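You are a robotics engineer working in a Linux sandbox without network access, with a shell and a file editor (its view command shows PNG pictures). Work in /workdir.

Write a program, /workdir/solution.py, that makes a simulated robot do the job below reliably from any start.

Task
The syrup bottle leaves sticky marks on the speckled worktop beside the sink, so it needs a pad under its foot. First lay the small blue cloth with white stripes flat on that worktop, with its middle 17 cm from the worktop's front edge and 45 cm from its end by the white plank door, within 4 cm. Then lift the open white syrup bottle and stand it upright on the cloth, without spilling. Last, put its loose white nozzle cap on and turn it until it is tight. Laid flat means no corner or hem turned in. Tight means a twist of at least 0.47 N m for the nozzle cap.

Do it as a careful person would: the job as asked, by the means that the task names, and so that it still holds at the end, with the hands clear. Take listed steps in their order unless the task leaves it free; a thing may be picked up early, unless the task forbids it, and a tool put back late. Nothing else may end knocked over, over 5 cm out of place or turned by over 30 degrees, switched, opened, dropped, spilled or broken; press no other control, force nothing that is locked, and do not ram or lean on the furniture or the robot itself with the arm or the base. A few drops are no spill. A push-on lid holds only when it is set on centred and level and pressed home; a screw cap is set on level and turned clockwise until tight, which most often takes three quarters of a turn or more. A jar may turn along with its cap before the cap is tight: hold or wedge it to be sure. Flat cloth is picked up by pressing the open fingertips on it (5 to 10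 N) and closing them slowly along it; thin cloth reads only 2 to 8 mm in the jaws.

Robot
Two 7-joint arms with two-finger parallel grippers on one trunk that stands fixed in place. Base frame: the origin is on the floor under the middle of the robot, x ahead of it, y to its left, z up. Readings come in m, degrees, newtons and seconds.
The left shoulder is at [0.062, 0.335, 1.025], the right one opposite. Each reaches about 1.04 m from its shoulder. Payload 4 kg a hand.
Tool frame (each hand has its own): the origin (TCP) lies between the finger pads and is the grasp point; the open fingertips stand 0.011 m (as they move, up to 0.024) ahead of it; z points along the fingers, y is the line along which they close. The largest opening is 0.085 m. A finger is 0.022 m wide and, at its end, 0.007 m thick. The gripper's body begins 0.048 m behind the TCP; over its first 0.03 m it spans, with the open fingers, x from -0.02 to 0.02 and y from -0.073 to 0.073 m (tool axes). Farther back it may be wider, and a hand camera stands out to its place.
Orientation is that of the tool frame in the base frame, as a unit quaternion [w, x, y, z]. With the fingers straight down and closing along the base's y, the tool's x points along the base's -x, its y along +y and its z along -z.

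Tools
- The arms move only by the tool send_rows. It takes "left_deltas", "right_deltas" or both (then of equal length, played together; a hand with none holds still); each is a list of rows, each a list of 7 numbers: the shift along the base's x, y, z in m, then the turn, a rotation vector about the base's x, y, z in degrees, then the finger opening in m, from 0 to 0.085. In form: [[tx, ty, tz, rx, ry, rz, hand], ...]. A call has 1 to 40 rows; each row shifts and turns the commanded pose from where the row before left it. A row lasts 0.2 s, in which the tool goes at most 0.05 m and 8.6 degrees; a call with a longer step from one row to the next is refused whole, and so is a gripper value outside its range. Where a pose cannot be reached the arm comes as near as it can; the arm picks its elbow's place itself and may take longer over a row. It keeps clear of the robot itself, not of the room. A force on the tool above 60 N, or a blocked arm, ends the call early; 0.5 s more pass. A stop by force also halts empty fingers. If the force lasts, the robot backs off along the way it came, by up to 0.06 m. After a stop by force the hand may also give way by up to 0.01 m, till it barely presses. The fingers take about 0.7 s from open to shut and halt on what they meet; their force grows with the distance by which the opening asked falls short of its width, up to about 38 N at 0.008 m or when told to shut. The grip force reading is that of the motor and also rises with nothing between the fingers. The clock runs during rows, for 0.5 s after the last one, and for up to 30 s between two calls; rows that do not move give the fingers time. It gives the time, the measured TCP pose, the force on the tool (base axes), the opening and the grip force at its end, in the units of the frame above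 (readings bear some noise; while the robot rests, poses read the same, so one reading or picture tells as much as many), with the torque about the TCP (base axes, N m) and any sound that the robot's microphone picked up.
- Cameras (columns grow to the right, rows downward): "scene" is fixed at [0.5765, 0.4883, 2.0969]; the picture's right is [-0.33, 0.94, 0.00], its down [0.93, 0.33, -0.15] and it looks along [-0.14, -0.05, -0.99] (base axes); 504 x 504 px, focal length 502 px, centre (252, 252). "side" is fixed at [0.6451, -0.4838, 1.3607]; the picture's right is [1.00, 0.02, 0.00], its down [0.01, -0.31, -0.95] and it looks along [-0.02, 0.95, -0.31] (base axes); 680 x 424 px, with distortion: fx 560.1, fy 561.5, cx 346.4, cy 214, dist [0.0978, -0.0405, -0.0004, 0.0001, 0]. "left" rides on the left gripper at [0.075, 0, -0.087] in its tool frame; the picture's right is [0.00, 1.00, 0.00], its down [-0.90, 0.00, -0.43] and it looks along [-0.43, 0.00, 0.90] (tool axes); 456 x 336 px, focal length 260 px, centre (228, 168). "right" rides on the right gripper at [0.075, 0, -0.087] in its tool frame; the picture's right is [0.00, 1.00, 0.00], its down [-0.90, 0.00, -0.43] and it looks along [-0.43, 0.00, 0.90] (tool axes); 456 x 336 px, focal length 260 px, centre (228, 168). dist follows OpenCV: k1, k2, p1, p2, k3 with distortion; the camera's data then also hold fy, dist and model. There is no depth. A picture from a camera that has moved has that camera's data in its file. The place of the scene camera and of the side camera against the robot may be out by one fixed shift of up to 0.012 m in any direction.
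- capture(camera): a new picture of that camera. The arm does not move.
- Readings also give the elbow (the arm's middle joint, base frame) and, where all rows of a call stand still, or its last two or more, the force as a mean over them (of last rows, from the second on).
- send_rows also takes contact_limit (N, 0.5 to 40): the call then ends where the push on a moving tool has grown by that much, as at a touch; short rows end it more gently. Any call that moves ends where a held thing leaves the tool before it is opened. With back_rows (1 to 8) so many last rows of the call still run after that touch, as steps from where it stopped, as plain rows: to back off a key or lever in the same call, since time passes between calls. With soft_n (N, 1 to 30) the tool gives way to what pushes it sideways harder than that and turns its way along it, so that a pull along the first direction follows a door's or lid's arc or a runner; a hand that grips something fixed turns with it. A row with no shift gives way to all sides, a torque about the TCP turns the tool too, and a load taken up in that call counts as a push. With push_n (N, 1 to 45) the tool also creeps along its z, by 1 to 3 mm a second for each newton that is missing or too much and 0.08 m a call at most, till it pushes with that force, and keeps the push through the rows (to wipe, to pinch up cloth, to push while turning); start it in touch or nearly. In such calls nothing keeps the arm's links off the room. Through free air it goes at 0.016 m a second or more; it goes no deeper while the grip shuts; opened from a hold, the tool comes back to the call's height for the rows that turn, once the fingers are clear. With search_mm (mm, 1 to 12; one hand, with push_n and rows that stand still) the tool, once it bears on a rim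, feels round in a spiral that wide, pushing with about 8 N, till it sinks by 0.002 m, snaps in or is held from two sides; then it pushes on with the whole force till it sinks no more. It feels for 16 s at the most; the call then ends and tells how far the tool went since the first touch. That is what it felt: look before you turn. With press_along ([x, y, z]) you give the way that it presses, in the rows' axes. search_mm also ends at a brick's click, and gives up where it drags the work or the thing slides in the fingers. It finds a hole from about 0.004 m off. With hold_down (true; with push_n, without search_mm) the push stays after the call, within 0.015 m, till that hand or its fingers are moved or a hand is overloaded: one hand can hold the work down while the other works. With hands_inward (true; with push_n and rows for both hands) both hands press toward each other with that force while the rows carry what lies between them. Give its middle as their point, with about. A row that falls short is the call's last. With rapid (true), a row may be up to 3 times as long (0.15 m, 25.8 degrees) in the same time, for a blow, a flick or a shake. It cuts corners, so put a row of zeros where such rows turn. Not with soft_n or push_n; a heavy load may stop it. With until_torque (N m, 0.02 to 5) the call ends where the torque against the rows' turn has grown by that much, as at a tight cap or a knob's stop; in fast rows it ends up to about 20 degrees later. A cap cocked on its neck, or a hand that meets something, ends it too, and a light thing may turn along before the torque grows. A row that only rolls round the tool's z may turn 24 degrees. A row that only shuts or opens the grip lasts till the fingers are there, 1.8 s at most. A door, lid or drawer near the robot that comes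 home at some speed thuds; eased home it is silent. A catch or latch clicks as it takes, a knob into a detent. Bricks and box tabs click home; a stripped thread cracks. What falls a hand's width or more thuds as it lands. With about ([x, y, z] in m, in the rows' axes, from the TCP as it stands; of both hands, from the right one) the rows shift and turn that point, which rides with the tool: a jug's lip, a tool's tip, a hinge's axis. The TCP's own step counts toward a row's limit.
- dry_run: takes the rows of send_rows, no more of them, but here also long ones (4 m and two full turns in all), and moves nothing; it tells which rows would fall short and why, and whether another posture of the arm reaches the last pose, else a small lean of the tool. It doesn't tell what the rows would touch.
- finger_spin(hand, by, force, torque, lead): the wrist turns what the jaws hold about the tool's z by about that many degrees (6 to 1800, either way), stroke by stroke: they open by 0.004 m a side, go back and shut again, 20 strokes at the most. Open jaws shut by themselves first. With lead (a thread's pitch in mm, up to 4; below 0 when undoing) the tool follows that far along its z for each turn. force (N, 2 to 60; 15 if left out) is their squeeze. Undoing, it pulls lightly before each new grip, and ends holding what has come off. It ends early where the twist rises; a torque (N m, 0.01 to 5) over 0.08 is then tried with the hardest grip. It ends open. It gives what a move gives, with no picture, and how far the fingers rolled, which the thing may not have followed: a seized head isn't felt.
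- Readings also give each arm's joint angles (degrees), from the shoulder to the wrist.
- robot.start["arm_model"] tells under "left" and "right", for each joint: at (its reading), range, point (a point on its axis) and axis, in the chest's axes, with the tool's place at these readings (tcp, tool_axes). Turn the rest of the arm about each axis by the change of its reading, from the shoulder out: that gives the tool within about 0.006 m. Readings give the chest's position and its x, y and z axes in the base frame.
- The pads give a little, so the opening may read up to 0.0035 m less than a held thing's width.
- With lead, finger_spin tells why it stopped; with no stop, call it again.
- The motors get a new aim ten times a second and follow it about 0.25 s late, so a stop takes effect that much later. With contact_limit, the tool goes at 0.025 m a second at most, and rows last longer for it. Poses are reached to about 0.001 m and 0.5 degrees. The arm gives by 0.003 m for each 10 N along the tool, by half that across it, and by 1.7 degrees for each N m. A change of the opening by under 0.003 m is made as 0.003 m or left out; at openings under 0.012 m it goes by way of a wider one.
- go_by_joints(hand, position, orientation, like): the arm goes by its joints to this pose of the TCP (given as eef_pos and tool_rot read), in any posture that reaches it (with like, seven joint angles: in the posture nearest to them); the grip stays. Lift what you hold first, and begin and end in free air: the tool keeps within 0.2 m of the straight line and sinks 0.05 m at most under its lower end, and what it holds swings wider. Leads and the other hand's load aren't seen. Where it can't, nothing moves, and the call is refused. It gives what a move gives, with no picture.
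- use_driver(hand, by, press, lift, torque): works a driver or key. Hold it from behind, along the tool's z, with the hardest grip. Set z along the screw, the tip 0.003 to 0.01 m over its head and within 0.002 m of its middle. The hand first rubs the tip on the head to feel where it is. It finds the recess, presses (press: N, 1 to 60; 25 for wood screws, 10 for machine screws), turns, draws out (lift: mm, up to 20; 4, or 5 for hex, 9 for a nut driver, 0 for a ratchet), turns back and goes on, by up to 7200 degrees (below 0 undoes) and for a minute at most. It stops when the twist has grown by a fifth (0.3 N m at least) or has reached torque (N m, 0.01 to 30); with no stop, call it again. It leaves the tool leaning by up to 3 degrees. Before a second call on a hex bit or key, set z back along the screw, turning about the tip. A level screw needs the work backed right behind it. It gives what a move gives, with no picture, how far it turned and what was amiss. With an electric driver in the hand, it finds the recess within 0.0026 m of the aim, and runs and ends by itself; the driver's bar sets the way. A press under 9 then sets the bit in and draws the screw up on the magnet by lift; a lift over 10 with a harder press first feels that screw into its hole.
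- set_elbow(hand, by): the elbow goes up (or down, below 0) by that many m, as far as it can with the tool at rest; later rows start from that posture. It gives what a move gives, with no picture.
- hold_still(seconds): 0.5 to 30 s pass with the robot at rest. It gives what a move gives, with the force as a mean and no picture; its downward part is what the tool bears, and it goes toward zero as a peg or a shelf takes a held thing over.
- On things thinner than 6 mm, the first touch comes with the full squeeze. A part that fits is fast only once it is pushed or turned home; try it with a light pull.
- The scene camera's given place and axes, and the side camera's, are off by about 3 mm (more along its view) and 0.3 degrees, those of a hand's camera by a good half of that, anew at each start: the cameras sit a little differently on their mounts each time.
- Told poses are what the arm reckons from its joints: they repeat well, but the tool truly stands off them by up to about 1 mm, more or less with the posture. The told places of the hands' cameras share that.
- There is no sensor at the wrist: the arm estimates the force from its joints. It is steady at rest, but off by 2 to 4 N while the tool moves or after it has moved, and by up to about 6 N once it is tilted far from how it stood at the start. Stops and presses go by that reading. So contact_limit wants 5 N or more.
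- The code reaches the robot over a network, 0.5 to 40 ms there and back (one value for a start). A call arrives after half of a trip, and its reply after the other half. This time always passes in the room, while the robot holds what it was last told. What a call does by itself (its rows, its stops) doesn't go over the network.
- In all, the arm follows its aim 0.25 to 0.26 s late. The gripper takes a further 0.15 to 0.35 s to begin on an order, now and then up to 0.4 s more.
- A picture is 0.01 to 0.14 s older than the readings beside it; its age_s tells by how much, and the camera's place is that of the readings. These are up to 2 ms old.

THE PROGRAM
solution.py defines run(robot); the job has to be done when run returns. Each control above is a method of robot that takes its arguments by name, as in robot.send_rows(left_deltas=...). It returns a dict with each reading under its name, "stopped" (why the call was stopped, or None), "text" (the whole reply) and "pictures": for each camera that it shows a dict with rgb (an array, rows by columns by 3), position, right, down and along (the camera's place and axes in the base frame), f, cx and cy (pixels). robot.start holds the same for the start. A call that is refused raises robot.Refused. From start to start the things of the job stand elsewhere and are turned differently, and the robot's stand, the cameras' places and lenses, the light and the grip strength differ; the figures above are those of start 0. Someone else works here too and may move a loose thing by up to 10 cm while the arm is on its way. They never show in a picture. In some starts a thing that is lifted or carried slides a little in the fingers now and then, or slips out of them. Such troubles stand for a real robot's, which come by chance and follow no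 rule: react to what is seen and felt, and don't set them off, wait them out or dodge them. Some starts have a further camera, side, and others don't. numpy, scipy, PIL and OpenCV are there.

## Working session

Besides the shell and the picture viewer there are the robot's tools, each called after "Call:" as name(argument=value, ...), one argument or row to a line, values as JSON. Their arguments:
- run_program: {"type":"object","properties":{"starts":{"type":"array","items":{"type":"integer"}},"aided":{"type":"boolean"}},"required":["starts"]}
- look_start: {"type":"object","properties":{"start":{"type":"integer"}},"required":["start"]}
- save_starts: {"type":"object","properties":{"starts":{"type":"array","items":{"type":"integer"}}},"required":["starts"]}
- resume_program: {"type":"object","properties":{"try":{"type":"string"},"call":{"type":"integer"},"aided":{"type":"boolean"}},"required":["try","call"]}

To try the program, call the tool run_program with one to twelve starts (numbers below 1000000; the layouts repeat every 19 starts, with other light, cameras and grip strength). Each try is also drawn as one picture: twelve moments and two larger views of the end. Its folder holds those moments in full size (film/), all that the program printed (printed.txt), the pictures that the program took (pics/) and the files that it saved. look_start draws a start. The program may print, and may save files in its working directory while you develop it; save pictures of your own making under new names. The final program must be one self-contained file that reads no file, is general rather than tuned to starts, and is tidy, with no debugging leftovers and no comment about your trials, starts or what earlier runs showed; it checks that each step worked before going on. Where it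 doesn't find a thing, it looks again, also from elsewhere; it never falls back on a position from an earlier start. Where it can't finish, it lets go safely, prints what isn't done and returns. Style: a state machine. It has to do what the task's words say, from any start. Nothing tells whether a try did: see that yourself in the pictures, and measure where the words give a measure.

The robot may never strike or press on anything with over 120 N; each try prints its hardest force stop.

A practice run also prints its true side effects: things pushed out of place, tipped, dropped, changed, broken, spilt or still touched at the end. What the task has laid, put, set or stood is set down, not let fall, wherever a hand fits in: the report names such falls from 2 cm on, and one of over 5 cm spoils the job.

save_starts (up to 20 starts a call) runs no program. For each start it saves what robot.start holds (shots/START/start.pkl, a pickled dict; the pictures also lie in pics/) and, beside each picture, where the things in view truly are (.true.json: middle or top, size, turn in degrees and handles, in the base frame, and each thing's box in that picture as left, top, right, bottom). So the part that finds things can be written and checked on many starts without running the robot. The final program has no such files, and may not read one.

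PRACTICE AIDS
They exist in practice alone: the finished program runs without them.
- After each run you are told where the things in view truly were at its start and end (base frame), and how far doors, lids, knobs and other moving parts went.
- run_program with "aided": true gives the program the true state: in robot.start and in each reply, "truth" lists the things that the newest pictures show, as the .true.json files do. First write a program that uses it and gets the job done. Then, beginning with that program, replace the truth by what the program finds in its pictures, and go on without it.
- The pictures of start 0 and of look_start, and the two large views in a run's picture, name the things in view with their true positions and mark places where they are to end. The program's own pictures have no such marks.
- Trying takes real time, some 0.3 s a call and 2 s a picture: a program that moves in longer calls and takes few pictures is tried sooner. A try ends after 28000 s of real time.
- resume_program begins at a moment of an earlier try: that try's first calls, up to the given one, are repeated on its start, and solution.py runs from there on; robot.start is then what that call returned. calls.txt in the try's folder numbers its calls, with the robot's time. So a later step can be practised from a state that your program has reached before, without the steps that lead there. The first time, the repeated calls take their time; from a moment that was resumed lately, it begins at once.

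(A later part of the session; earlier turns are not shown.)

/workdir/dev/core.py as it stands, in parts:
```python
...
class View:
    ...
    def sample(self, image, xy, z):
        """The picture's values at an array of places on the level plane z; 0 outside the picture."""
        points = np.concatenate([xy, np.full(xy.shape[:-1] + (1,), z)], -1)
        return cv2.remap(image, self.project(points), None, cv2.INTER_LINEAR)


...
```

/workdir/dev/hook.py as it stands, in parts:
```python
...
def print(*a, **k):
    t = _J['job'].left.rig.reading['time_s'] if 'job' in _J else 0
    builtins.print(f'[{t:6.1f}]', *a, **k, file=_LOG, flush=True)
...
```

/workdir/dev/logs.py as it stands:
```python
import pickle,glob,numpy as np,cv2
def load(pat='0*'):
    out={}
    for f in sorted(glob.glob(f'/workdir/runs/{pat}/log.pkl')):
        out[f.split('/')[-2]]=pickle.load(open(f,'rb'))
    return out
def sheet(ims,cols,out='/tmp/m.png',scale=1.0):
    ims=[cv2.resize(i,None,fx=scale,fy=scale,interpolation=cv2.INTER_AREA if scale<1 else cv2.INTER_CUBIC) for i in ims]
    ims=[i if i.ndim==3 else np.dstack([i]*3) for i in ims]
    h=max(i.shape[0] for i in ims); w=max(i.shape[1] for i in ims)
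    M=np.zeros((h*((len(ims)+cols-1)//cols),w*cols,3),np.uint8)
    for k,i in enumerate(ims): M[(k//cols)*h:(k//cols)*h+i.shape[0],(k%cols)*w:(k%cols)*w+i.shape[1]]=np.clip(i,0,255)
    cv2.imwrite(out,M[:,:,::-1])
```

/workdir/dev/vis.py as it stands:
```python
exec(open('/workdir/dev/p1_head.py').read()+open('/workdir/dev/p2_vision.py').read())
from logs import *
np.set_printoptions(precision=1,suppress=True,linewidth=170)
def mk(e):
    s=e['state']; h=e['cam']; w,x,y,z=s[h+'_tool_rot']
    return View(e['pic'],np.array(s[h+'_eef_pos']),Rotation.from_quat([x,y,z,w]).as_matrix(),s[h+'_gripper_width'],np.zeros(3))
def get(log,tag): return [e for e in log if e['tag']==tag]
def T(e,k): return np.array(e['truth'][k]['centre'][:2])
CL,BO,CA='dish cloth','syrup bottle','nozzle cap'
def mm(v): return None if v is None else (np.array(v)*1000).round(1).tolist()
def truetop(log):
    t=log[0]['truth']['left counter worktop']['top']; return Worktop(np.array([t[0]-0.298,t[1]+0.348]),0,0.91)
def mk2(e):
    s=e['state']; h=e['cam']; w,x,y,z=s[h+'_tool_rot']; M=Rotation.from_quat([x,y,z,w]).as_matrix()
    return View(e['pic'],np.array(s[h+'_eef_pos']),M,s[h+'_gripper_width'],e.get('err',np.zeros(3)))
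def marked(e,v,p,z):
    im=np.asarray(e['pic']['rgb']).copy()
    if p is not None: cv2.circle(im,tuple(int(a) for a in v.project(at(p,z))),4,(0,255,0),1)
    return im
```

Call:
run_program(
  starts=[400,401,402,403,404,405,406,407,408,409,410,411],
)

```text
start 400: the program ran to its end; ended at 213 s after 119 calls; force stops 0; side effects: none; picture: runs/038_start400/film.png
truly, at the start (base frame, m): dish cloth middle [0.654, 0.397, 0.911], its own corners [[0.591, 0.465, 0.913], [0.589, 0.34, 0.912], [0.713, 0.331, 0.911], [0.716, 0.457, 0.912]], 100% lying open; left counter worktop top [0.588, 0.518, 0.91], turned -90.0 degrees; syrup bottle middle [0.455, 0.571, 0.983], turned -73.0 degrees; nozzle cap middle [0.43, 0.26, 0.94], turned 90.0 degrees; tap spout middle [0.75, -0.129, 1.182], turned to 0.0 degrees (shut 0.0, open 60.0)
truly, at the end (base frame, m): dish cloth middle [0.446, 0.421, 0.911], its own corners [[0.384, 0.489, 0.913], [0.38, 0.364, 0.912], [0.505, 0.354, 0.911], [0.508, 0.48, 0.912]], 100% lying open; left counter worktop top [0.588, 0.518, 0.91], turned -90.0 degrees; syrup bottle middle [0.448, 0.421, 0.984], turned -123.0 degrees; nozzle cap middle [0.448, 0.421, 1.07], turned 93.0 degrees; tap spout middle [0.75, -0.129, 1.182], turned to 0.0 degrees (shut 0.0, open 60.0); sponge middle [0.37, -0.49, 0.926]
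truly, parts that move: tap spout turns from 0 (shut) to 60 (open) degrees: 0 at the start, 0 to 0 on the way, 0 at the end; second light switch rocker turns from -7 (shut) to 7 (open) degrees: 7 at the start, 7 to 7 on the way, 7 at the end; light switch rocker turns from -7 (shut) to 7 (open) degrees: 7 at the start, 7 to 7 on the way, 7 at the end; fridge switch rocker turns from -7 (shut) to 7 (open) degrees: 7 at the start, 7 to 7 on the way, 7 at the end
The job is done.

start 401: the program ran to its end; ended at 216 s after 119 calls; force stops 0; side effects: none; picture: runs/038_start401/film.png
truly, at the start (base frame, m): dish cloth middle [0.704, 0.447, 0.911], its own corners [[0.641, 0.515, 0.913], [0.639, 0.39, 0.912], [0.763, 0.381, 0.911], [0.766, 0.507, 0.912]], 100% lying open; left counter worktop top [0.638, 0.568, 0.91], turned -90.0 degrees; syrup bottle middle [0.636, 0.721, 0.983], turned 110.0 degrees; tap spout middle [0.8, -0.079, 1.182], turned to 0.0 degrees (shut 0.0, open 60.0); nozzle cap middle [0.48, 0.31, 0.94], turned 90.0 degrees
truly, at the end (base frame, m): dish cloth middle [0.501, 0.471, 0.911], its own corners [[0.438, 0.539, 0.913], [0.436, 0.414, 0.912], [0.56, 0.406, 0.911], [0.562, 0.531, 0.912]], 100% lying open; left counter worktop top [0.638, 0.568, 0.91], turned -90.0 degrees; syrup bottle middle [0.502, 0.47, 0.984], turned 63.0 degrees; nozzle cap middle [0.502, 0.47, 1.07], turned 95.0 degrees; sponge middle [0.42, -0.44, 0.926]; tap spout middle [0.8, -0.079, 1.182], turned to 0.0 degrees (shut 0.0, open 60.0)
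truly, parts that move: tap spout turns from 0 (shut) to 60 (open) degrees: 0 at the start, 0 to 0 on the way, 0 at the end; second light switch rocker turns from -7 (shut) to 7 (open) degrees: 7 at the start, 7 to 7 on the way, 7 at the end; light switch rocker turns from -7 (shut) to 7 (open) degrees: 7 at the start, 7 to 7 on the way, 7 at the end; fridge switch rocker turns from -7 (shut) to 7 (open) degrees: 7 at the start, 7 to 7 on the way, 7 at the end
The job is done.

start 402: the program ran to its end; ended at 214 s after 120 calls; force stops 0; side effects: none; picture: runs/038_start402/film.png
truly, at the start (base frame, m): dish cloth middle [0.754, 0.447, 0.911], its own corners [[0.691, 0.515, 0.913], [0.689, 0.39, 0.912], [0.813, 0.381, 0.911], [0.816, 0.507, 0.912]], 100% lying open; left counter worktop top [0.688, 0.568, 0.91], turned -90.0 degrees; syrup bottle middle [0.592, 0.733, 0.983], turned -74.0 degrees; nozzle cap middle [0.53, 0.31, 0.94], turned 90.0 degrees
truly, at the end (base frame, m): dish cloth middle [0.544, 0.468, 0.911], its own corners [[0.481, 0.535, 0.913], [0.48, 0.41, 0.912], [0.605, 0.403, 0.911], [0.605, 0.529, 0.912]], 100% lying open; left counter worktop top [0.688, 0.568, 0.91], turned -90.0 degrees; syrup bottle middle [0.545, 0.469, 0.984], turned -115.0 degrees; nozzle cap middle [0.545, 0.469, 1.07], turned 97.0 degrees; sponge middle [0.47, -0.44, 0.926]
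truly, parts that move: second light switch rocker turns from -7 (shut) to 7 (open) degrees: 7 at the start, 7 to 7 on the way, 7 at the end; light switch rocker turns from -7 (shut) to 7 (open) degrees: 7 at the start, 7 to 7 on the way, 7 at the end; fridge switch rocker turns from -7 (shut) to 7 (open) degrees: 7 at the start, 7 to 7 on the way, 7 at the end
The job is done.

start 403: the program ran to its end; ended at 237 s after 123 calls; force stops 0; side effects: none; picture: runs/038_start403/film.png
truly, at the start (base frame, m): dish cloth middle [0.703, 0.397, 0.911], its own corners [[0.641, 0.465, 0.913], [0.638, 0.34, 0.912], [0.763, 0.332, 0.911], [0.765, 0.457, 0.912]], 100% lying open; left counter worktop top [0.638, 0.518, 0.91], turned -90.0 degrees; syrup bottle middle [0.486, 0.618, 0.983], turned 134.0 degrees; nozzle cap middle [0.48, 0.26, 0.94], turned 90.0 degrees
truly, at the end (base frame, m): dish cloth middle [0.497, 0.421, 0.911], its own corners [[0.437, 0.49, 0.913], [0.43, 0.365, 0.912], [0.555, 0.353, 0.911], [0.561, 0.479, 0.912]], 100% lying open; left counter worktop top [0.638, 0.518, 0.91], turned -90.0 degrees; syrup bottle middle [0.498, 0.419, 0.984], turned 56.0 degrees; nozzle cap middle [0.497, 0.419, 1.07], turned 91.0 degrees; tap spout middle [0.8, -0.129, 1.182], turned to 0.0 degrees (shut 0.0, open 60.0); sponge middle [0.42, -0.49, 0.926]
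truly, parts that move: tap spout turns from 0 (shut) to 60 (open) degrees: 0 at the start, 0 to 0 on the way, 0 at the end; second light switch rocker turns from -7 (shut) to 7 (open) degrees: 7 at the start, 7 to 7 on the way, 7 at the end; light switch rocker turns from -7 (shut) to 7 (open) degrees: 7 at the start, 7 to 7 on the way, 7 at the end
The job is done.

start 404: the program ran to its end; ended at 208 s after 118 calls; force stops 0; side effects: none; picture: runs/038_start404/film.png
truly, at the start (base frame, m): dish cloth middle [0.753, 0.347, 0.911], its own corners [[0.691, 0.415, 0.913], [0.689, 0.29, 0.912], [0.813, 0.282, 0.911], [0.815, 0.407, 0.912]], 100% lying open; left counter worktop top [0.688, 0.468, 0.91], turned -90.0 degrees; syrup bottle middle [0.617, 0.628, 0.983], turned 45.0 degrees; nozzle cap middle [0.53, 0.21, 0.94], turned 90.0 degrees
truly, at the end (base frame, m): dish cloth middle [0.55, 0.37, 0.911], its own corners [[0.488, 0.438, 0.913], [0.485, 0.313, 0.912], [0.61, 0.304, 0.911], [0.612, 0.43, 0.912]], 100% lying open; left counter worktop top [0.688, 0.468, 0.91], turned -90.0 degrees; syrup bottle middle [0.553, 0.37, 0.984], turned 45.0 degrees; nozzle cap middle [0.553, 0.37, 1.07], turned 89.0 degrees
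truly, parts that move: second light switch rocker turns from -7 (shut) to 7 (open) degrees: 7 at the start, 7 to 7 on the way, 7 at the end; light switch rocker turns from -7 (shut) to 7 (open) degrees: 7 at the start, 7 to 7 on the way, 7 at the end; fridge switch rocker turns from -7 (shut) to 7 (open) degrees: 7 at the start, 7 to 7 on the way, 7 at the end
The job is done.

start 405: the program ran to its end; ended at 224 s after 119 calls; force stops 0; side effects: none; picture: runs/038_start405/film.png
truly, at the start (base frame, m): dish cloth middle [0.654, 0.397, 0.911], its own corners [[0.591, 0.465, 0.913], [0.589, 0.34, 0.912], [0.713, 0.331, 0.911], [0.716, 0.457, 0.912]], 100% lying open; left counter worktop top [0.588, 0.518, 0.91], turned -90.0 degrees; syrup bottle middle [0.405, 0.558, 0.983], turned 160.0 degrees; nozzle cap middle [0.43, 0.26, 0.94], turned 90.0 degrees; tap spout middle [0.75, -0.129, 1.182], turned to 0.0 degrees (shut 0.0, open 60.0)
truly, at the end (base frame, m): dish cloth middle [0.452, 0.422, 0.911], its own corners [[0.393, 0.493, 0.913], [0.385, 0.368, 0.912], [0.509, 0.354, 0.911], [0.517, 0.479, 0.912]], 100% lying open; left counter worktop top [0.588, 0.518, 0.91], turned -90.0 degrees; syrup bottle middle [0.447, 0.419, 0.984], turned -120.0 degrees; nozzle cap middle [0.447, 0.419, 1.07], turned 99.0 degrees; tap spout middle [0.75, -0.129, 1.182], turned to 0.0 degrees (shut 0.0, open 60.0); sponge middle [0.37, -0.49, 0.926]
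truly, parts that move: tap spout turns from 0 (shut) to 60 (open) degrees: 0 at the start, 0 to 0 on the way, 0 at the end; second light switch rocker turns from -7 (shut) to 7 (open) degrees: 7 at the start, 7 to 7 on the way, 7 at the end; light switch rocker turns from -7 (shut) to 7 (open) degrees: 7 at the start, 7 to 7 on the way, 7 at the end; fridge switch rocker turns from -7 (shut) to 7 (open) degrees: 7 at the start, 7 to 7 on the way, 7 at the end
The job is done.

start 406: the program ran to its end; ended at 205 s after 117 calls; force stops 0; side effects: none; picture: runs/038_start406/film.png
truly, at the start (base frame, m): dish cloth middle [0.753, 0.397, 0.911], its own corners [[0.691, 0.465, 0.913], [0.688, 0.34, 0.912], [0.813, 0.332, 0.911], [0.815, 0.457, 0.912]], 100% lying open; left counter worktop top [0.688, 0.518, 0.91], turned -90.0 degrees; syrup bottle middle [0.483, 0.594, 0.983], turned 46.0 degrees; nozzle cap middle [0.53, 0.26, 0.94], turned 90.0 degrees
truly, at the end (base frame, m): dish cloth middle [0.546, 0.42, 0.911], its own corners [[0.483, 0.487, 0.913], [0.481, 0.362, 0.912], [0.606, 0.354, 0.911], [0.607, 0.48, 0.912]], 100% lying open; left counter worktop top [0.688, 0.518, 0.91], turned -90.0 degrees; syrup bottle middle [0.547, 0.419, 0.984], turned 57.0 degrees; nozzle cap middle [0.547, 0.419, 1.07], turned 93.0 degrees; sponge middle [0.47, -0.49, 0.926]
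truly, parts that move: second light switch rocker turns from -7 (shut) to 7 (open) degrees: 7 at the start, 7 to 7 on the way, 7 at the end; light switch rocker turns from -7 (shut) to 7 (open) degrees: 7 at the start, 7 to 7 on the way, 7 at the end; fridge switch rocker turns from -7 (shut) to 7 (open) degrees: 7 at the start, 7 to 7 on the way, 7 at the end
The job is done.

start 407: the program ran to its end; ended at 212 s after 119 calls; force stops 0; side effects: none; picture: runs/038_start407/film.png
truly, at the start (base frame, m): dish cloth middle [0.703, 0.397, 0.911], its own corners [[0.641, 0.465, 0.913], [0.638, 0.34, 0.912], [0.763, 0.332, 0.911], [0.765, 0.457, 0.912]], 100% lying open; left counter worktop top [0.638, 0.518, 0.91], turned -90.0 degrees; syrup bottle middle [0.51, 0.546, 0.983], turned 85.0 degrees; nozzle cap middle [0.48, 0.26, 0.94], turned 90.0 degrees; tap spout middle [0.8, -0.129, 1.182], turned to 0.0 degrees (shut 0.0, open 60.0)
truly, at the end (base frame, m): dish cloth middle [0.496, 0.42, 0.911], its own corners [[0.433, 0.487, 0.913], [0.431, 0.362, 0.912], [0.556, 0.354, 0.911], [0.558, 0.479, 0.912]], 100% lying open; left counter worktop top [0.638, 0.518, 0.91], turned -90.0 degrees; syrup bottle middle [0.494, 0.421, 0.984], turned 61.0 degrees; nozzle cap middle [0.494, 0.421, 1.07], turned 98.0 degrees; tap spout middle [0.8, -0.129, 1.182], turned to 0.0 degrees (shut 0.0, open 60.0); sponge middle [0.42, -0.49, 0.926]
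truly, parts that move: tap spout turns from 0 (shut) to 60 (open) degrees: 0 at the start, 0 to 0 on the way, 0 at the end
The job is done.

start 408: the program ran to its end; ended at 208 s after 118 calls; force stops 0; side effects: none; picture: runs/038_start408/film.png
truly, at the start (base frame, m): dish cloth middle [0.753, 0.397, 0.911], its own corners [[0.691, 0.465, 0.913], [0.688, 0.34, 0.912], [0.813, 0.332, 0.911], [0.815, 0.457, 0.912]], 100% lying open; syrup bottle middle [0.632, 0.525, 0.983], turned 4.0 degrees; nozzle cap middle [0.53, 0.26, 0.94], turned 90.0 degrees; tap spout middle [0.85, -0.129, 1.182], turned to 0.0 degrees (shut 0.0, open 60.0)
truly, at the end (base frame, m): dish cloth middle [0.547, 0.422, 0.911], its own corners [[0.483, 0.489, 0.913], [0.483, 0.363, 0.912], [0.608, 0.358, 0.911], [0.608, 0.483, 0.912]], 100% lying open; left counter worktop top [0.688, 0.518, 0.91], turned -90.0 degrees; syrup bottle middle [0.549, 0.423, 0.984], turned 61.0 degrees; nozzle cap middle [0.548, 0.423, 1.07], turned 95.0 degrees; sponge middle [0.47, -0.49, 0.926]
truly, parts that move: tap spout turns from 0 (shut) to 60 (open) degrees: 0 at the start, 0 to 0 on the way, 0 at the end
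The job is done.

start 409: the program ran to its end; ended at 213 s after 119 calls; force stops 0; side effects: none; picture: runs/038_start409/film.png
truly, at the start (base frame, m): dish cloth middle [0.704, 0.347, 0.911], its own corners [[0.641, 0.415, 0.913], [0.639, 0.29, 0.912], [0.763, 0.281, 0.911], [0.766, 0.407, 0.912]], 100% lying open; left counter worktop top [0.638, 0.468, 0.91], turned -90.0 degrees; syrup bottle middle [0.512, 0.603, 0.983], turned -8.0 degrees; nozzle cap middle [0.48, 0.21, 0.94], turned 90.0 degrees
truly, at the end (base frame, m): dish cloth middle [0.498, 0.375, 0.911], its own corners [[0.435, 0.442, 0.913], [0.433, 0.317, 0.912], [0.558, 0.31, 0.911], [0.559, 0.435, 0.912]], 100% lying open; left counter worktop top [0.638, 0.468, 0.91], turned -90.0 degrees; syrup bottle middle [0.5, 0.374, 0.984], turned 57.0 degrees; nozzle cap middle [0.5, 0.374, 1.07], turned 96.0 degrees; tap spout middle [0.8, -0.179, 1.182], turned to 0.0 degrees (shut 0.0, open 60.0)
truly, parts that move: tap spout turns from 0 (shut) to 60 (open) degrees: 0 at the start, 0 to 0 on the way, 0 at the end; second light switch rocker turns from -7 (shut) to 7 (open) degrees: 7 at the start, 7 to 7 on the way, 7 at the end; light switch rocker turns from -7 (shut) to 7 (open) degrees: 7 at the start, 7 to 7 on the way, 7 at the end; fridge switch rocker turns from -7 (shut) to 7 (open) degrees: 7 at the start, 7 to 7 on the way, 7 at the end
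The job is done.

start 410: the program ran to its end; ended at 217 s after 118 calls; force stops 0; side effects: none; picture: runs/038_start410/film.png
truly, at the start (base frame, m): dish cloth middle [0.754, 0.347, 0.911], its own corners [[0.691, 0.415, 0.913], [0.689, 0.29, 0.912], [0.813, 0.281, 0.911], [0.816, 0.407, 0.912]], 100% lying open; left counter worktop top [0.688, 0.468, 0.91], turned -90.0 degrees; syrup bottle middle [0.562, 0.62, 0.983], turned -78.0 degrees; nozzle cap middle [0.53, 0.21, 0.94], turned 90.0 degrees
truly, at the end (base frame, m): dish cloth middle [0.55, 0.374, 0.911], its own corners [[0.487, 0.441, 0.913], [0.485, 0.316, 0.912], [0.61, 0.308, 0.911], [0.612, 0.433, 0.912]], 100% lying open; left counter worktop top [0.688, 0.468, 0.91], turned -90.0 degrees; syrup bottle middle [0.549, 0.373, 0.984], turned -135.0 degrees; nozzle cap middle [0.549, 0.373, 1.07], turned 91.0 degrees
truly, parts that move: fridge switch rocker turns from -7 (shut) to 7 (open) degrees: 7 at the start, 7 to 7 on the way, 7 at the end
The job is done.

start 411: the program ran to its end; ended at 203 s after 121 calls; force stops 0; side effects: none; picture: runs/038_start411/film.png
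truly, at the start (base frame, m): dish cloth middle [0.704, 0.397, 0.911], its own corners [[0.641, 0.465, 0.913], [0.639, 0.34, 0.912], [0.763, 0.331, 0.911], [0.766, 0.457, 0.912]], 100% lying open; left counter worktop top [0.638, 0.518, 0.91], turned -90.0 degrees; syrup bottle middle [0.56, 0.611, 0.983], turned -149.0 degrees; nozzle cap middle [0.48, 0.26, 0.94], turned 90.0 degrees; tap spout middle [0.8, -0.129, 1.182], turned to 0.0 degrees (shut 0.0, open 60.0)
truly, at the end (base frame, m): dish cloth middle [0.496, 0.426, 0.911], its own corners [[0.433, 0.493, 0.913], [0.431, 0.368, 0.912], [0.555, 0.36, 0.911], [0.558, 0.485, 0.912]], 100% lying open; left counter worktop top [0.638, 0.518, 0.91], turned -90.0 degrees; syrup bottle middle [0.496, 0.425, 0.984], turned -122.0 degrees; nozzle cap middle [0.496, 0.425, 1.07], turned 99.0 degrees; tap spout middle [0.8, -0.129, 1.182], turned to 0.0 degrees (shut 0.0, open 60.0); sponge middle [0.42, -0.49, 0.926]
truly, parts that move: tap spout turns from 0 (shut) to 60 (open) degrees: 0 at the start, 0 to 0 on the way, 0 at the end; second light switch rocker turns from -7 (shut) to 7 (open) degrees: 7 at the start, 7 to 7 on the way, 7 at the end; light switch rocker turns from -7 (shut) to 7 (open) degrees: 7 at the start, 7 to 7 on the way, 7 at the end
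The job is done.
```

View /workdir/runs/038_start405/film.png

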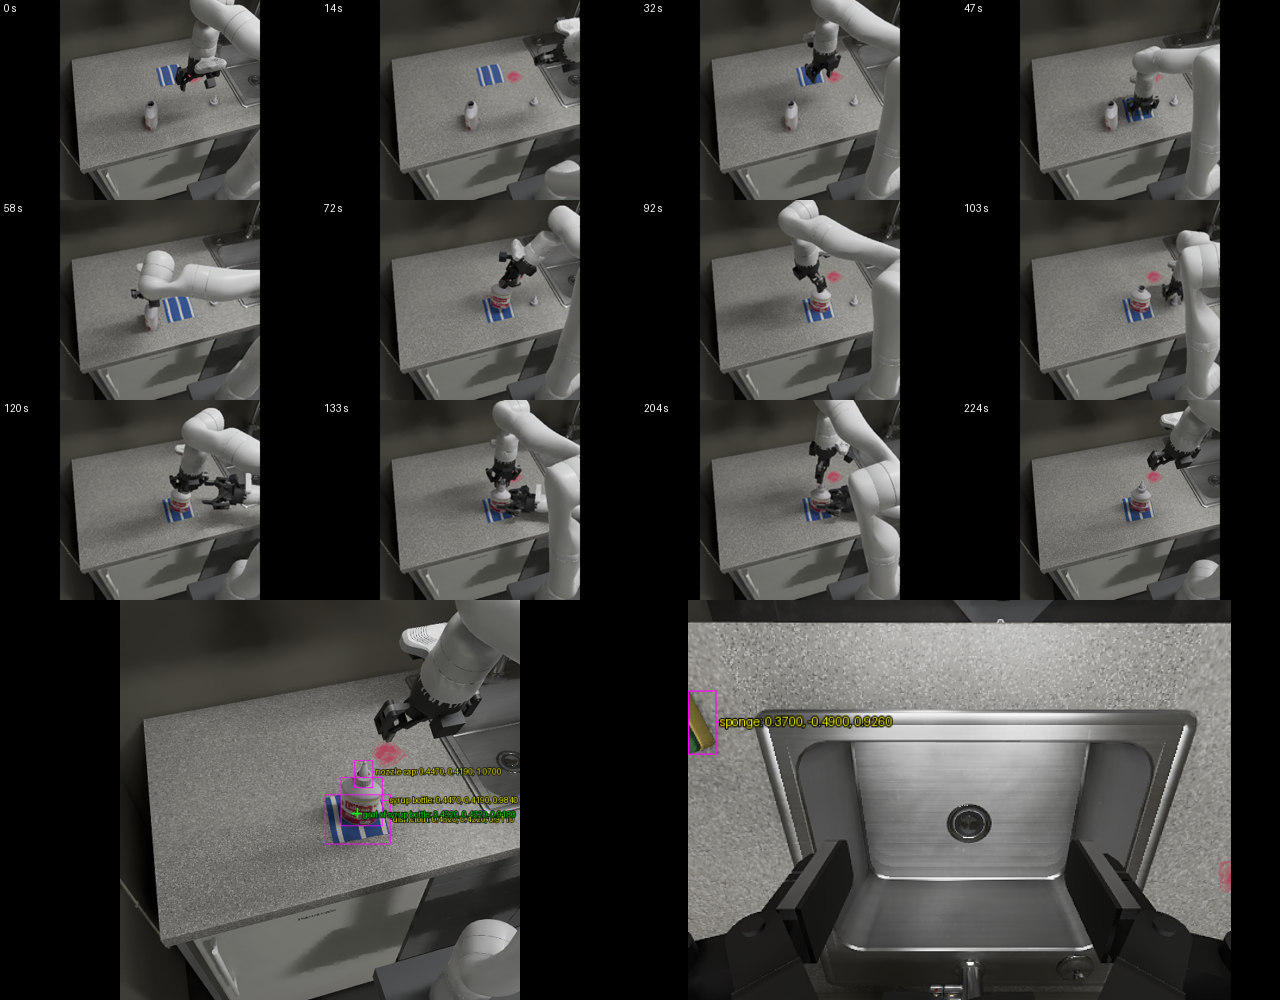

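```bash
cd /workdir && for d in runs/038_*; do echo "$d: $(cat $d/printed.txt | tr '\n' ' ')"; done; python3 - <<'E'
import numpy as np
top={400:(.588,.518),401:(.638,.568),402:(.688,.568),403:(.638,.518),404:(.688,.468),405:(.588,.518),406:(.688,.518),407:(.638,.518),408:(.688,.518),409:(.638,.468),410:(.688,.468),411:(.638,.518)}
cl={400:(.446,.421),401:(.501,.471),402:(.544,.468),403:(.497,.421),404:(.55,.37),405:(.452,.422),406:(.546,.42),407:(.496,.42),408:(.547,.422),409:(.498,.375),410:(.55,.374),411:(.496,.426)}
for k in top: 
    d=np.array(cl[k])-(np.array(top[k])-[.128,.102]); print(k,(d*1000).round(),round(np.linalg.norm(d)*1000))
E
tail -8 runs/038_start405/calls.txt | cut -c1-200
```

```text
runs/038_start400: The job is done. 
runs/038_start401: The job is done. 
runs/038_start402: The job is done. 
runs/038_start403: The job is done. 
runs/038_start404: The job is done. 
runs/038_start405: The job is done. 
runs/038_start406: The job is done. 
runs/038_start407: The job is done. 
runs/038_start408: The job is done. 
runs/038_start409: The job is done. 
runs/038_start410: The job is done. 
runs/038_start411: The job is done. 
400 [-14.   5.] 15
401 [-9.  5.] 10
402 [-16.   2.] 16
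403 [-13.   5.] 14
404 [-10.   4.] 11
405 [-8.  6.] 10
406 [-14.   4.] 15
407 [-14.   4.] 15
408 [-13.   6.] 14
409 [-12.   9.] 15
410 [-10.   8.] 13
411 [-14.  10.] 17
112 207.0 s send_rows
113 208.5 s send_rows
114 216.6 s go_by_joints
115 221.7 s send_rows
116 221.7 s capture
117 222.6 s send_rows
118 222.6 s capture
119 223.7 s send_rows
```

```bash
cd /workdir && for d in runs/037_*; do echo "$(basename $d) $(grep -h '^\[.*goal' $d/log.txt | cut -c1-60) | $(grep -h 'FINAL_CHECK' $d/log.txt | sed 's/.*cloth//; s/bottle.*//' | head -1) | $(grep -h SLIDE_CLOTH $d/log.txt | sed 's/.*cloth//; s/bottle.*//' | tr '\n' ' ')"; done; ls shots | head -30 | tr '\n' ' '; python3 - <<'E'
import json,glob
for s in (0,1):
    for f in glob.glob(f'/workdir/shots/{s}/pics/*scene*.true.json')+glob.glob(f'/workdir/start0/pics/*scene*.true.json'):
        for x in json.load(open(f)) if isinstance(json.load(open(f)),list) else json.load(open(f)).get('things',[]):
            if 'worktop' in x['name'] or 'cloth' in x['name'] or 'goal' in x['name']: print(s,x)
E
```

```text
037_start300 [ 210.7] goal [0.547 0.469] err [-0.0006 -0.0016  0.    ] |  [[0.5486, 0.4688], 89, True, True]  |  [[0.7534, 0.4449], 87, True, True]  
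037_start301 [ 217.2] goal [0.501 0.373] err [-0.0018 -0.0015  0.    ] |  [[0.5012, 0.3722], 90, True, True]  |  [[0.7067, 0.3455], 85, True, True]  
037_start302 [ 217.8] goal [0.497 0.373] err [-0.0007  0.0009  0.    ] |  [[0.4965, 0.3745], 90, True, True]  |  [[0.7055, 0.3471], 86, True, True]  
037_start303 [ 248.2] goal [0.547  0.4686] err [ 0.0016 -0.0001  0.    ] |  [[0.5387, 0.459], 90, True, True]  |  [[0.7528, 0.4459], 87, True, True]  
037_start304 [ 212.8] goal [0.545 0.471] err [-0.0012 -0.0008  0.    ] |  [[0.5437, 0.4717], 90, True, True]  |  [[0.7532, 0.447], 87, True, True]  
037_start305 [ 347.1] goal [0.4452 0.4189] err [0.001  0.0012 0.    ] |  [[0.4459, 0.4179], 85, True, True]  |  [[0.6521, 0.3987], 87, True, True]  
037_start306 [ 205.2] goal [0.497  0.4692] err [0.0005 0.0024 0.    ] |  [[0.498, 0.4686], 87, True, True]  |  [[0.7038, 0.4495], 90, True, True]  
037_start307 [ 211.2] goal [0.5491 0.4722] err [ 0.0004 -0.0016  0.    ] |  [[0.5487, 0.4718], 90, True, True]  |  [[0.7538, 0.4443], 87, True, True]  
037_start308 [ 210.5] goal [0.497 0.425] err [-0.0021  0.0009  0.    ] |  [[0.4958, 0.4235], 90, True, True]  |  [[0.705, 0.4002], 0, True, True]  
037_start309 [ 215.1] goal [0.545 0.369] err [0.0003 0.0003 0.    ] |  [[0.546, 0.3705], 0, True, True]  |  [[0.7523, 0.3457], 90, True, True]  
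037_start310 [ 262.5] goal [0.4452 0.4229] err [-0.0008 -0.0002  0.    ] |  [[0.4458, 0.4228], 90, True, True]  |  [[0.6539, 0.3964], 87, True, True]  
037_start311 [ 206.8] goal [0.547 0.421] err [-0.0002 -0.0007  0.    ] |  [[0.548, 0.421], 90, True, True]  |  [[0.7535, 0.3955], 90, True, True]  
0 1 10 11 114 119 12 121 122 123 124 125 126 127 128 129 13 130 131 132 133 134 135 136 137 138 14 15 16 17 0 {'name': 'dish cloth', 'centre': [0.753, 0.447, 0.911], 'corners': [[0.688, 0.39, 0.912], [0.813, 0.382, 0.911], [0.815, 0.507, 0.912], [0.691, 0.515, 0.913]], 'top_z': 0.913, 'own_corners': [[0.691, 0.515, 0.913], [0.688, 0.39, 0.912], [0.813, 0.382, 0.911], [0.815, 0.507, 0.912]], 'lies_open': 1.0, 'box': [176, 364, 248, 435]}
0 {'name': 'left counter worktop', 'top': [0.688, 0.568, 0.91], 'size': [0.696, 0.596], 'yaw': -90.0}
1 {'name': 'dish cloth', 'centre': [0.654, 0.397, 0.911], 'corners': [[0.589, 0.34, 0.912], [0.713, 0.331, 0.911], [0.716, 0.457, 0.912], [0.591, 0.465, 0.913]], 'top_z': 0.913, 'own_corners': [[0.591, 0.465, 0.913], [0.589, 0.34, 0.912], [0.713, 0.331, 0.911], [0.716, 0.457, 0.912]], 'lies_open': 1.0, 'box': [194, 169, 271, 221]}
1 {'name': 'left counter worktop', 'top': [0.588, 0.518, 0.91], 'size': [0.696, 0.596], 'yaw': -90.0}
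```

View /workdir/start0/pics/000_scene.png

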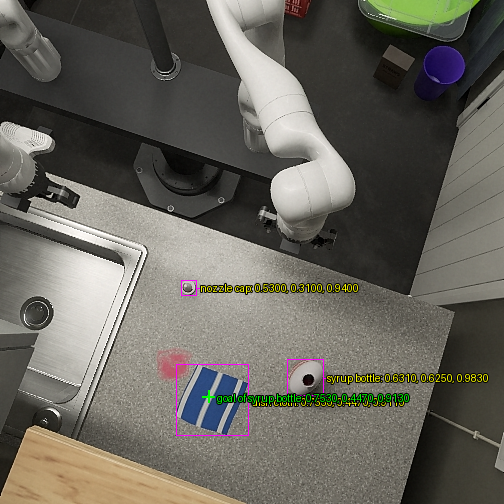

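```bash
cd /workdir/dev && cat > edge_chk.py <<'E'
from vis import *
np.set_printoptions(precision=2,suppress=True,linewidth=200)
L=load('037_start300'); l=list(L.values())[0]
xs=np.arange(0.360,0.410,0.002)
print('x   ',np.round(xs*1000).astype(int))
ims=[]
for e in l[:3]:
    v=mk(e); ys=np.arange(0.35,0.8,0.002)
    xy=np.stack(np.meshgrid(xs,ys,indexing='ij'),-1)
    c=v.sample(v.clear,xy,0.91)>0.99; li=v.sample(v.light,xy,0.91)
    print(v.origin.round(3),(li*c).sum(1)/np.maximum(c.sum(1),1))
    ims.append(np.asarray(e['pic']['rgb']))
cv2.imwrite('/workdir/dev/edge_views.png',cv2.cvtColor(np.hstack(ims),cv2.COLOR_RGB2BGR))
E
python3 edge_chk.py
```

```text
x    [360 362 364 366 368 370 372 374 376 378 380 382 384 386 388 390 392 394 396 398 400 402 404 406 408]
[0.42 0.63 1.37] [0.38 0.39 0.39 0.39 0.38 0.38 0.39 0.39 0.37 0.55 1.17 1.23 1.21 1.2  1.19 1.19 1.2  1.2  1.2  1.2  1.2  1.19 1.2  1.21 1.2 ]
[0.46 0.42 1.37] [0.36 0.36 0.36 0.37 0.36 0.36 0.36 0.34 0.34 1.09 1.2  1.18 1.19 1.18 1.18 1.18 1.19 1.17 1.21 1.2  1.19 1.2  1.25 1.2  1.17]
[0.37 0.3  1.38] [0.4  0.62 0.68 0.62 0.59 0.31 0.33 0.32 0.71 1.12 1.08 1.06 1.06 1.04 1.03 1.06 1.05 1.06 1.07 1.06 1.04 1.07 1.08 1.07 1.06]
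```

Call:
run_program(
  starts=[5012,17733,28104,40987,63350,88881,120456,234567,345671,509090,777123,912345],
)

```text
start 5012: the program ran to its end; ended at 212 s after 117 calls; force stops 0; side effects: none; picture: runs/039_start5012/film.png
truly, at the start (base frame, m): dish cloth middle [0.753, 0.447, 0.911], its own corners [[0.691, 0.515, 0.913], [0.688, 0.39, 0.912], [0.813, 0.382, 0.911], [0.815, 0.507, 0.912]], 100% lying open; left counter worktop top [0.688, 0.568, 0.91], turned -90.0 degrees; syrup bottle middle [0.527, 0.683, 0.983], turned -60.0 degrees; nozzle cap middle [0.53, 0.31, 0.94], turned 90.0 degrees
truly, at the end (base frame, m): dish cloth middle [0.548, 0.465, 0.911], its own corners [[0.485, 0.532, 0.913], [0.483, 0.407, 0.912], [0.608, 0.4, 0.911], [0.61, 0.525, 0.912]], 100% lying open; left counter worktop top [0.688, 0.568, 0.91], turned -90.0 degrees; syrup bottle middle [0.549, 0.462, 0.984], turned -128.0 degrees; nozzle cap middle [0.549, 0.462, 1.07], turned 93.0 degrees; sponge middle [0.47, -0.44, 0.926]
The job is done.

start 17733: the program ran to its end; ended at 231 s after 133 calls; force stops 0; side effects: none; picture: runs/039_start17733/film.png
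truly, at the start (base frame, m): dish cloth middle [0.654, 0.397, 0.911], its own corners [[0.591, 0.465, 0.913], [0.589, 0.34, 0.912], [0.713, 0.331, 0.911], [0.716, 0.457, 0.912]], 100% lying open; left counter worktop top [0.588, 0.518, 0.91], turned -90.0 degrees; syrup bottle middle [0.405, 0.558, 0.983], turned 160.0 degrees; nozzle cap middle [0.43, 0.26, 0.94], turned 90.0 degrees; tap spout middle [0.75, -0.129, 1.182], turned to 0.0 degrees (shut 0.0, open 60.0)
truly, at the end (base frame, m): dish cloth middle [0.446, 0.42, 0.911], its own corners [[0.383, 0.487, 0.913], [0.382, 0.362, 0.912], [0.506, 0.354, 0.911], [0.508, 0.48, 0.912]], 100% lying open; left counter worktop top [0.588, 0.518, 0.91], turned -90.0 degrees; syrup bottle middle [0.449, 0.419, 0.984], turned -124.0 degrees; nozzle cap middle [0.449, 0.418, 1.07], turned 93.0 degrees; tap spout middle [0.75, -0.129, 1.182], turned to 0.0 degrees (shut 0.0, open 60.0); sponge middle [0.37, -0.49, 0.926]
truly, parts that move: tap spout turns from 0 (shut) to 60 (open) degrees: 0 at the start, 0 to 0 on the way, 0 at the end; fridge switch rocker turns from -7 (shut) to 7 (open) degrees: 7 at the start, 7 to 7 on the way, 7 at the end
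The job is done.

start 28104: the program ran to its end; ended at 212 s after 118 calls; force stops 0; side effects: none; picture: runs/039_start28104/film.png
truly, at the start (base frame, m): dish cloth middle [0.753, 0.447, 0.911], its own corners [[0.691, 0.515, 0.913], [0.688, 0.39, 0.912], [0.813, 0.382, 0.911], [0.815, 0.507, 0.912]], 100% lying open; left counter worktop top [0.688, 0.568, 0.91], turned -90.0 degrees; syrup bottle middle [0.592, 0.733, 0.983], turned -74.0 degrees; nozzle cap middle [0.53, 0.31, 0.94], turned 90.0 degrees
truly, at the end (base frame, m): dish cloth middle [0.547, 0.467, 0.911], its own corners [[0.488, 0.538, 0.913], [0.479, 0.413, 0.912], [0.603, 0.398, 0.911], [0.612, 0.523, 0.912]], 100% lying open; left counter worktop top [0.688, 0.568, 0.91], turned -90.0 degrees; syrup bottle middle [0.546, 0.468, 0.984], turned -130.0 degrees; nozzle cap middle [0.545, 0.468, 1.07], turned 88.0 degrees; sponge middle [0.47, -0.44, 0.926]
truly, parts that move: fridge switch rocker turns from -7 (shut) to 7 (open) degrees: 7 at the start, 7 to 7 on the way, 7 at the end
The job is done.

start 40987: the program ran to its end; ended at 205 s after 117 calls; force stops 0; side effects: none; picture: runs/039_start40987/film.png
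truly, at the start (base frame, m): dish cloth middle [0.703, 0.397, 0.911], its own corners [[0.641, 0.465, 0.913], [0.638, 0.34, 0.912], [0.763, 0.332, 0.911], [0.765, 0.457, 0.912]], 100% lying open; left counter worktop top [0.638, 0.518, 0.91], turned -90.0 degrees; syrup bottle middle [0.486, 0.618, 0.983], turned 134.0 degrees; nozzle cap middle [0.48, 0.26, 0.94], turned 90.0 degrees; tap spout middle [0.8, -0.129, 1.182], turned to 0.0 degrees (shut 0.0, open 60.0)
truly, at the end (base frame, m): dish cloth middle [0.494, 0.417, 0.911], its own corners [[0.431, 0.484, 0.913], [0.429, 0.359, 0.912], [0.554, 0.352, 0.911], [0.555, 0.477, 0.912]], 100% lying open; left counter worktop top [0.638, 0.518, 0.91], turned -90.0 degrees; syrup bottle middle [0.493, 0.42, 0.984], turned 65.0 degrees; nozzle cap middle [0.493, 0.42, 1.07], turned 99.0 degrees; tap spout middle [0.8, -0.129, 1.182], turned to 0.0 degrees (shut 0.0, open 60.0); sponge middle [0.42, -0.49, 0.926]
truly, parts that move: tap spout turns from 0 (shut) to 60 (open) degrees: 0 at the start, 0 to 0 on the way, 0 at the end; second light switch rocker turns from -7 (shut) to 7 (open) degrees: 7 at the start, 7 to 7 on the way, 7 at the end; light switch rocker turns from -7 (shut) to 7 (open) degrees: 7 at the start, 7 to 7 on the way, 7 at the end; fridge switch rocker turns from -7 (shut) to 7 (open) degrees: 7 at the start, 7 to 7 on the way, 7 at the end
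The job is done.

start 63350: the program ran to its end; ended at 212 s after 121 calls; force stops 0; side effects: none; picture: runs/039_start63350/film.png
truly, at the start (base frame, m): dish cloth middle [0.703, 0.397, 0.911], its own corners [[0.641, 0.465, 0.913], [0.638, 0.34, 0.912], [0.763, 0.332, 0.911], [0.765, 0.457, 0.912]], 100% lying open; left counter worktop top [0.638, 0.518, 0.91], turned -90.0 degrees; syrup bottle middle [0.486, 0.618, 0.983], turned 134.0 degrees; nozzle cap middle [0.48, 0.26, 0.94], turned 90.0 degrees; tap spout middle [0.8, -0.129, 1.182], turned to 0.0 degrees (shut 0.0, open 60.0)
truly, at the end (base frame, m): dish cloth middle [0.498, 0.426, 0.911], its own corners [[0.436, 0.493, 0.913], [0.433, 0.368, 0.912], [0.558, 0.36, 0.911], [0.56, 0.485, 0.912]], 100% lying open; left counter worktop top [0.638, 0.518, 0.91], turned -90.0 degrees; syrup bottle middle [0.502, 0.423, 0.984], turned 63.0 degrees; nozzle cap middle [0.502, 0.423, 1.07], turned 91.0 degrees; tap spout middle [0.8, -0.129, 1.182], turned to 0.0 degrees (shut 0.0, open 60.0); sponge middle [0.42, -0.49, 0.926]
truly, parts that move: tap spout turns from 0 (shut) to 60 (open) degrees: 0 at the start, 0 to 0 on the way, 0 at the end; second light switch rocker turns from -7 (shut) to 7 (open) degrees: 7 at the start, 7 to 7 on the way, 7 at the end; light switch rocker turns from -7 (shut) to 7 (open) degrees: 7 at the start, 7 to 7 on the way, 7 at the end; fridge switch rocker turns from -7 (shut) to 7 (open) degrees: 7 at the start, 7 to 7 on the way, 7 at the end
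The job is done.

start 88881: the program ran to its end; ended at 206 s after 116 calls; force stops 0; side effects: none; picture: runs/039_start88881/film.png
truly, at the start (base frame, m): dish cloth middle [0.754, 0.447, 0.911], its own corners [[0.691, 0.515, 0.913], [0.689, 0.39, 0.912], [0.813, 0.381, 0.911], [0.816, 0.507, 0.912]], 100% lying open; left counter worktop top [0.688, 0.568, 0.91], turned -90.0 degrees; syrup bottle middle [0.587, 0.564, 0.983], turned -25.0 degrees; nozzle cap middle [0.53, 0.31, 0.94], turned 90.0 degrees
truly, at the end (base frame, m): dish cloth middle [0.536, 0.459, 0.911], its own corners [[0.473, 0.527, 0.913], [0.47, 0.402, 0.912], [0.595, 0.393, 0.911], [0.598, 0.519, 0.912]], 100% lying open; left counter worktop top [0.688, 0.568, 0.91], turned -90.0 degrees; syrup bottle middle [0.533, 0.46, 0.984], turned 63.0 degrees; nozzle cap middle [0.533, 0.459, 1.07], turned 93.0 degrees; sponge middle [0.47, -0.44, 0.926]
truly, parts that move: second light switch rocker turns from -7 (shut) to 7 (open) degrees: 7 at the start, 7 to 7 on the way, 7 at the end; light switch rocker turns from -7 (shut) to 7 (open) degrees: 7 at the start, 7 to 7 on the way, 7 at the end
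The job is done.

start 120456: the program ran to its end; ended at 208 s after 116 calls; force stops 0; side effects: none; picture: runs/039_start120456/film.png
truly, at the start (base frame, m): dish cloth middle [0.754, 0.447, 0.911], its own corners [[0.691, 0.515, 0.913], [0.689, 0.39, 0.912], [0.813, 0.381, 0.911], [0.816, 0.507, 0.912]], 100% lying open; left counter worktop top [0.688, 0.568, 0.91], turned -90.0 degrees; syrup bottle middle [0.527, 0.683, 0.983], turned -60.0 degrees; nozzle cap middle [0.53, 0.31, 0.94], turned 90.0 degrees
truly, at the end (base frame, m): dish cloth middle [0.545, 0.474, 0.911], its own corners [[0.483, 0.541, 0.913], [0.48, 0.416, 0.912], [0.605, 0.408, 0.911], [0.607, 0.533, 0.912]], 100% lying open; left counter worktop top [0.688, 0.568, 0.91], turned -90.0 degrees; syrup bottle middle [0.546, 0.472, 0.984], turned -123.0 degrees; nozzle cap middle [0.546, 0.472, 1.07], turned 95.0 degrees; sponge middle [0.47, -0.44, 0.926]
The job is done.

start 234567: the program ran to its end; ended at 207 s after 118 calls; force stops 0; side effects: none; picture: runs/039_start234567/film.png
truly, at the start (base frame, m): dish cloth middle [0.704, 0.397, 0.911], its own corners [[0.641, 0.465, 0.913], [0.639, 0.34, 0.912], [0.763, 0.331, 0.911], [0.766, 0.457, 0.912]], 100% lying open; left counter worktop top [0.638, 0.518, 0.91], turned -90.0 degrees; syrup bottle middle [0.56, 0.611, 0.983], turned -149.0 degrees; nozzle cap middle [0.48, 0.26, 0.94], turned 90.0 degrees; tap spout middle [0.8, -0.129, 1.182], turned to 0.0 degrees (shut 0.0, open 60.0)
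truly, at the end (base frame, m): dish cloth middle [0.496, 0.424, 0.911], its own corners [[0.434, 0.491, 0.913], [0.431, 0.366, 0.912], [0.556, 0.358, 0.911], [0.558, 0.483, 0.912]], 100% lying open; left counter worktop top [0.638, 0.518, 0.91], turned -90.0 degrees; syrup bottle middle [0.497, 0.42, 0.984], turned -129.0 degrees; nozzle cap middle [0.497, 0.42, 1.07], turned 90.0 degrees; tap spout middle [0.8, -0.129, 1.182], turned to 0.0 degrees (shut 0.0, open 60.0); sponge middle [0.42, -0.49, 0.926]
truly, parts that move: tap spout turns from 0 (shut) to 60 (open) degrees: 0 at the start, 0 to 0 on the way, 0 at the end; fridge switch rocker turns from -7 (shut) to 7 (open) degrees: 7 at the start, 7 to 7 on the way, 7 at the end
The job is done.

start 345671: the program ran to its end; ended at 215 s after 120 calls; force stops 0; side effects: none; picture: runs/039_start345671/film.png
truly, at the start (base frame, m): dish cloth middle [0.704, 0.397, 0.911], its own corners [[0.641, 0.465, 0.913], [0.639, 0.34, 0.912], [0.763, 0.331, 0.911], [0.766, 0.457, 0.912]], 100% lying open; left counter worktop top [0.638, 0.518, 0.91], turned -90.0 degrees; syrup bottle middle [0.486, 0.618, 0.983], turned 134.0 degrees; nozzle cap middle [0.48, 0.26, 0.94], turned 90.0 degrees
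truly, at the end (base frame, m): dish cloth middle [0.496, 0.421, 0.911], its own corners [[0.433, 0.489, 0.913], [0.431, 0.364, 0.912], [0.555, 0.355, 0.911], [0.558, 0.481, 0.912]], 100% lying open; left counter worktop top [0.638, 0.518, 0.91], turned -90.0 degrees; syrup bottle middle [0.498, 0.419, 0.984], turned 70.0 degrees; nozzle cap middle [0.498, 0.419, 1.07], turned 97.0 degrees; tap spout middle [0.8, -0.129, 1.182], turned to 0.0 degrees (shut 0.0, open 60.0); sponge middle [0.42, -0.49, 0.926]
truly, parts that move: tap spout turns from 0 (shut) to 60 (open) degrees: 0 at the start, 0 to 0 on the way, 0 at the end; second light switch rocker turns from -7 (shut) to 7 (open) degrees: 7 at the start, 7 to 7 on the way, 7 at the end; light switch rocker turns from -7 (shut) to 7 (open) degrees: 7 at the start, 7 to 7 on the way, 7 at the end; fridge switch rocker turns from -7 (shut) to 7 (open) degrees: 7 at the start, 7 to 7 on the way, 7 at the end
The job is done.

start 509090: the program ran to its end; ended at 208 s after 119 calls; force stops 0; side effects: none; picture: runs/039_start509090/film.png
truly, at the start (base frame, m): dish cloth middle [0.703, 0.397, 0.911], its own corners [[0.641, 0.465, 0.913], [0.638, 0.34, 0.912], [0.763, 0.332, 0.911], [0.765, 0.457, 0.912]], 100% lying open; left counter worktop top [0.638, 0.518, 0.91], turned -90.0 degrees; syrup bottle middle [0.486, 0.618, 0.983], turned 134.0 degrees; nozzle cap middle [0.48, 0.26, 0.94], turned 90.0 degrees; tap spout middle [0.8, -0.129, 1.182], turned to 0.0 degrees (shut 0.0, open 60.0)
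truly, at the end (base frame, m): dish cloth middle [0.497, 0.418, 0.911], its own corners [[0.435, 0.485, 0.913], [0.432, 0.36, 0.912], [0.557, 0.352, 0.911], [0.559, 0.477, 0.912]], 100% lying open; left counter worktop top [0.638, 0.518, 0.91], turned -90.0 degrees; syrup bottle middle [0.498, 0.415, 0.984], turned 55.0 degrees; nozzle cap middle [0.498, 0.415, 1.07], turned 90.0 degrees; tap spout middle [0.8, -0.129, 1.182], turned to 0.0 degrees (shut 0.0, open 60.0); sponge middle [0.42, -0.49, 0.926]
truly, parts that move: tap spout turns from 0 (shut) to 60 (open) degrees: 0 at the start, 0 to 0 on the way, 0 at the end; second light switch rocker turns from -7 (shut) to 7 (open) degrees: 7 at the start, 7 to 7 on the way, 7 at the end; light switch rocker turns from -7 (shut) to 7 (open) degrees: 7 at the start, 7 to 7 on the way, 7 at the end; fridge switch rocker turns from -7 (shut) to 7 (open) degrees: 7 at the start, 7 to 7 on the way, 7 at the end
The job is done.

start 777123: the program ran to its end; ended at 209 s after 118 calls; force stops 0; side effects: none; picture: runs/039_start777123/film.png
truly, at the start (base frame, m): dish cloth middle [0.704, 0.397, 0.911], its own corners [[0.641, 0.465, 0.913], [0.639, 0.34, 0.912], [0.763, 0.331, 0.911], [0.766, 0.457, 0.912]], 100% lying open; left counter worktop top [0.638, 0.518, 0.91], turned -90.0 degrees; syrup bottle middle [0.486, 0.618, 0.983], turned 134.0 degrees; nozzle cap middle [0.48, 0.26, 0.94], turned 90.0 degrees
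truly, at the end (base frame, m): dish cloth middle [0.497, 0.422, 0.911], its own corners [[0.434, 0.489, 0.913], [0.432, 0.364, 0.912], [0.557, 0.356, 0.911], [0.558, 0.482, 0.912]], 100% lying open; left counter worktop top [0.638, 0.518, 0.91], turned -90.0 degrees; syrup bottle middle [0.497, 0.42, 0.984], turned 63.0 degrees; nozzle cap middle [0.497, 0.42, 1.07], turned 97.0 degrees; tap spout middle [0.8, -0.129, 1.182], turned to 0.0 degrees (shut 0.0, open 60.0); sponge middle [0.42, -0.49, 0.926]
truly, parts that move: tap spout turns from 0 (shut) to 60 (open) degrees: 0 at the start, 0 to 0 on the way, 0 at the end; second light switch rocker turns from -7 (shut) to 7 (open) degrees: 7 at the start, 7 to 7 on the way, 7 at the end; light switch rocker turns from -7 (shut) to 7 (open) degrees: 7 at the start, 7 to 7 on the way, 7 at the end
The job is done.

start 912345: the program ran to its end; ended at 220 s after 120 calls; force stops 0; side effects: none; picture: runs/039_start912345/film.png
truly, at the start (base frame, m): dish cloth middle [0.754, 0.447, 0.911], its own corners [[0.691, 0.515, 0.913], [0.689, 0.39, 0.912], [0.813, 0.381, 0.911], [0.816, 0.507, 0.912]], 100% lying open; left counter worktop top [0.688, 0.568, 0.91], turned -90.0 degrees; syrup bottle middle [0.592, 0.733, 0.983], turned -74.0 degrees; nozzle cap middle [0.53, 0.31, 0.94], turned 90.0 degrees
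truly, at the end (base frame, m): dish cloth middle [0.544, 0.469, 0.911], its own corners [[0.482, 0.536, 0.913], [0.479, 0.411, 0.912], [0.604, 0.403, 0.911], [0.606, 0.528, 0.912]], 100% lying open; left counter worktop top [0.688, 0.568, 0.91], turned -90.0 degrees; syrup bottle middle [0.543, 0.472, 0.984], turned -121.0 degrees; nozzle cap middle [0.543, 0.472, 1.07], turned 94.0 degrees; sponge middle [0.47, -0.44, 0.926]
truly, parts that move: light switch rocker turns from -7 (shut) to 7 (open) degrees: 7 at the start, 7 to 7 on the way, 7 at the end
The job is done.
```

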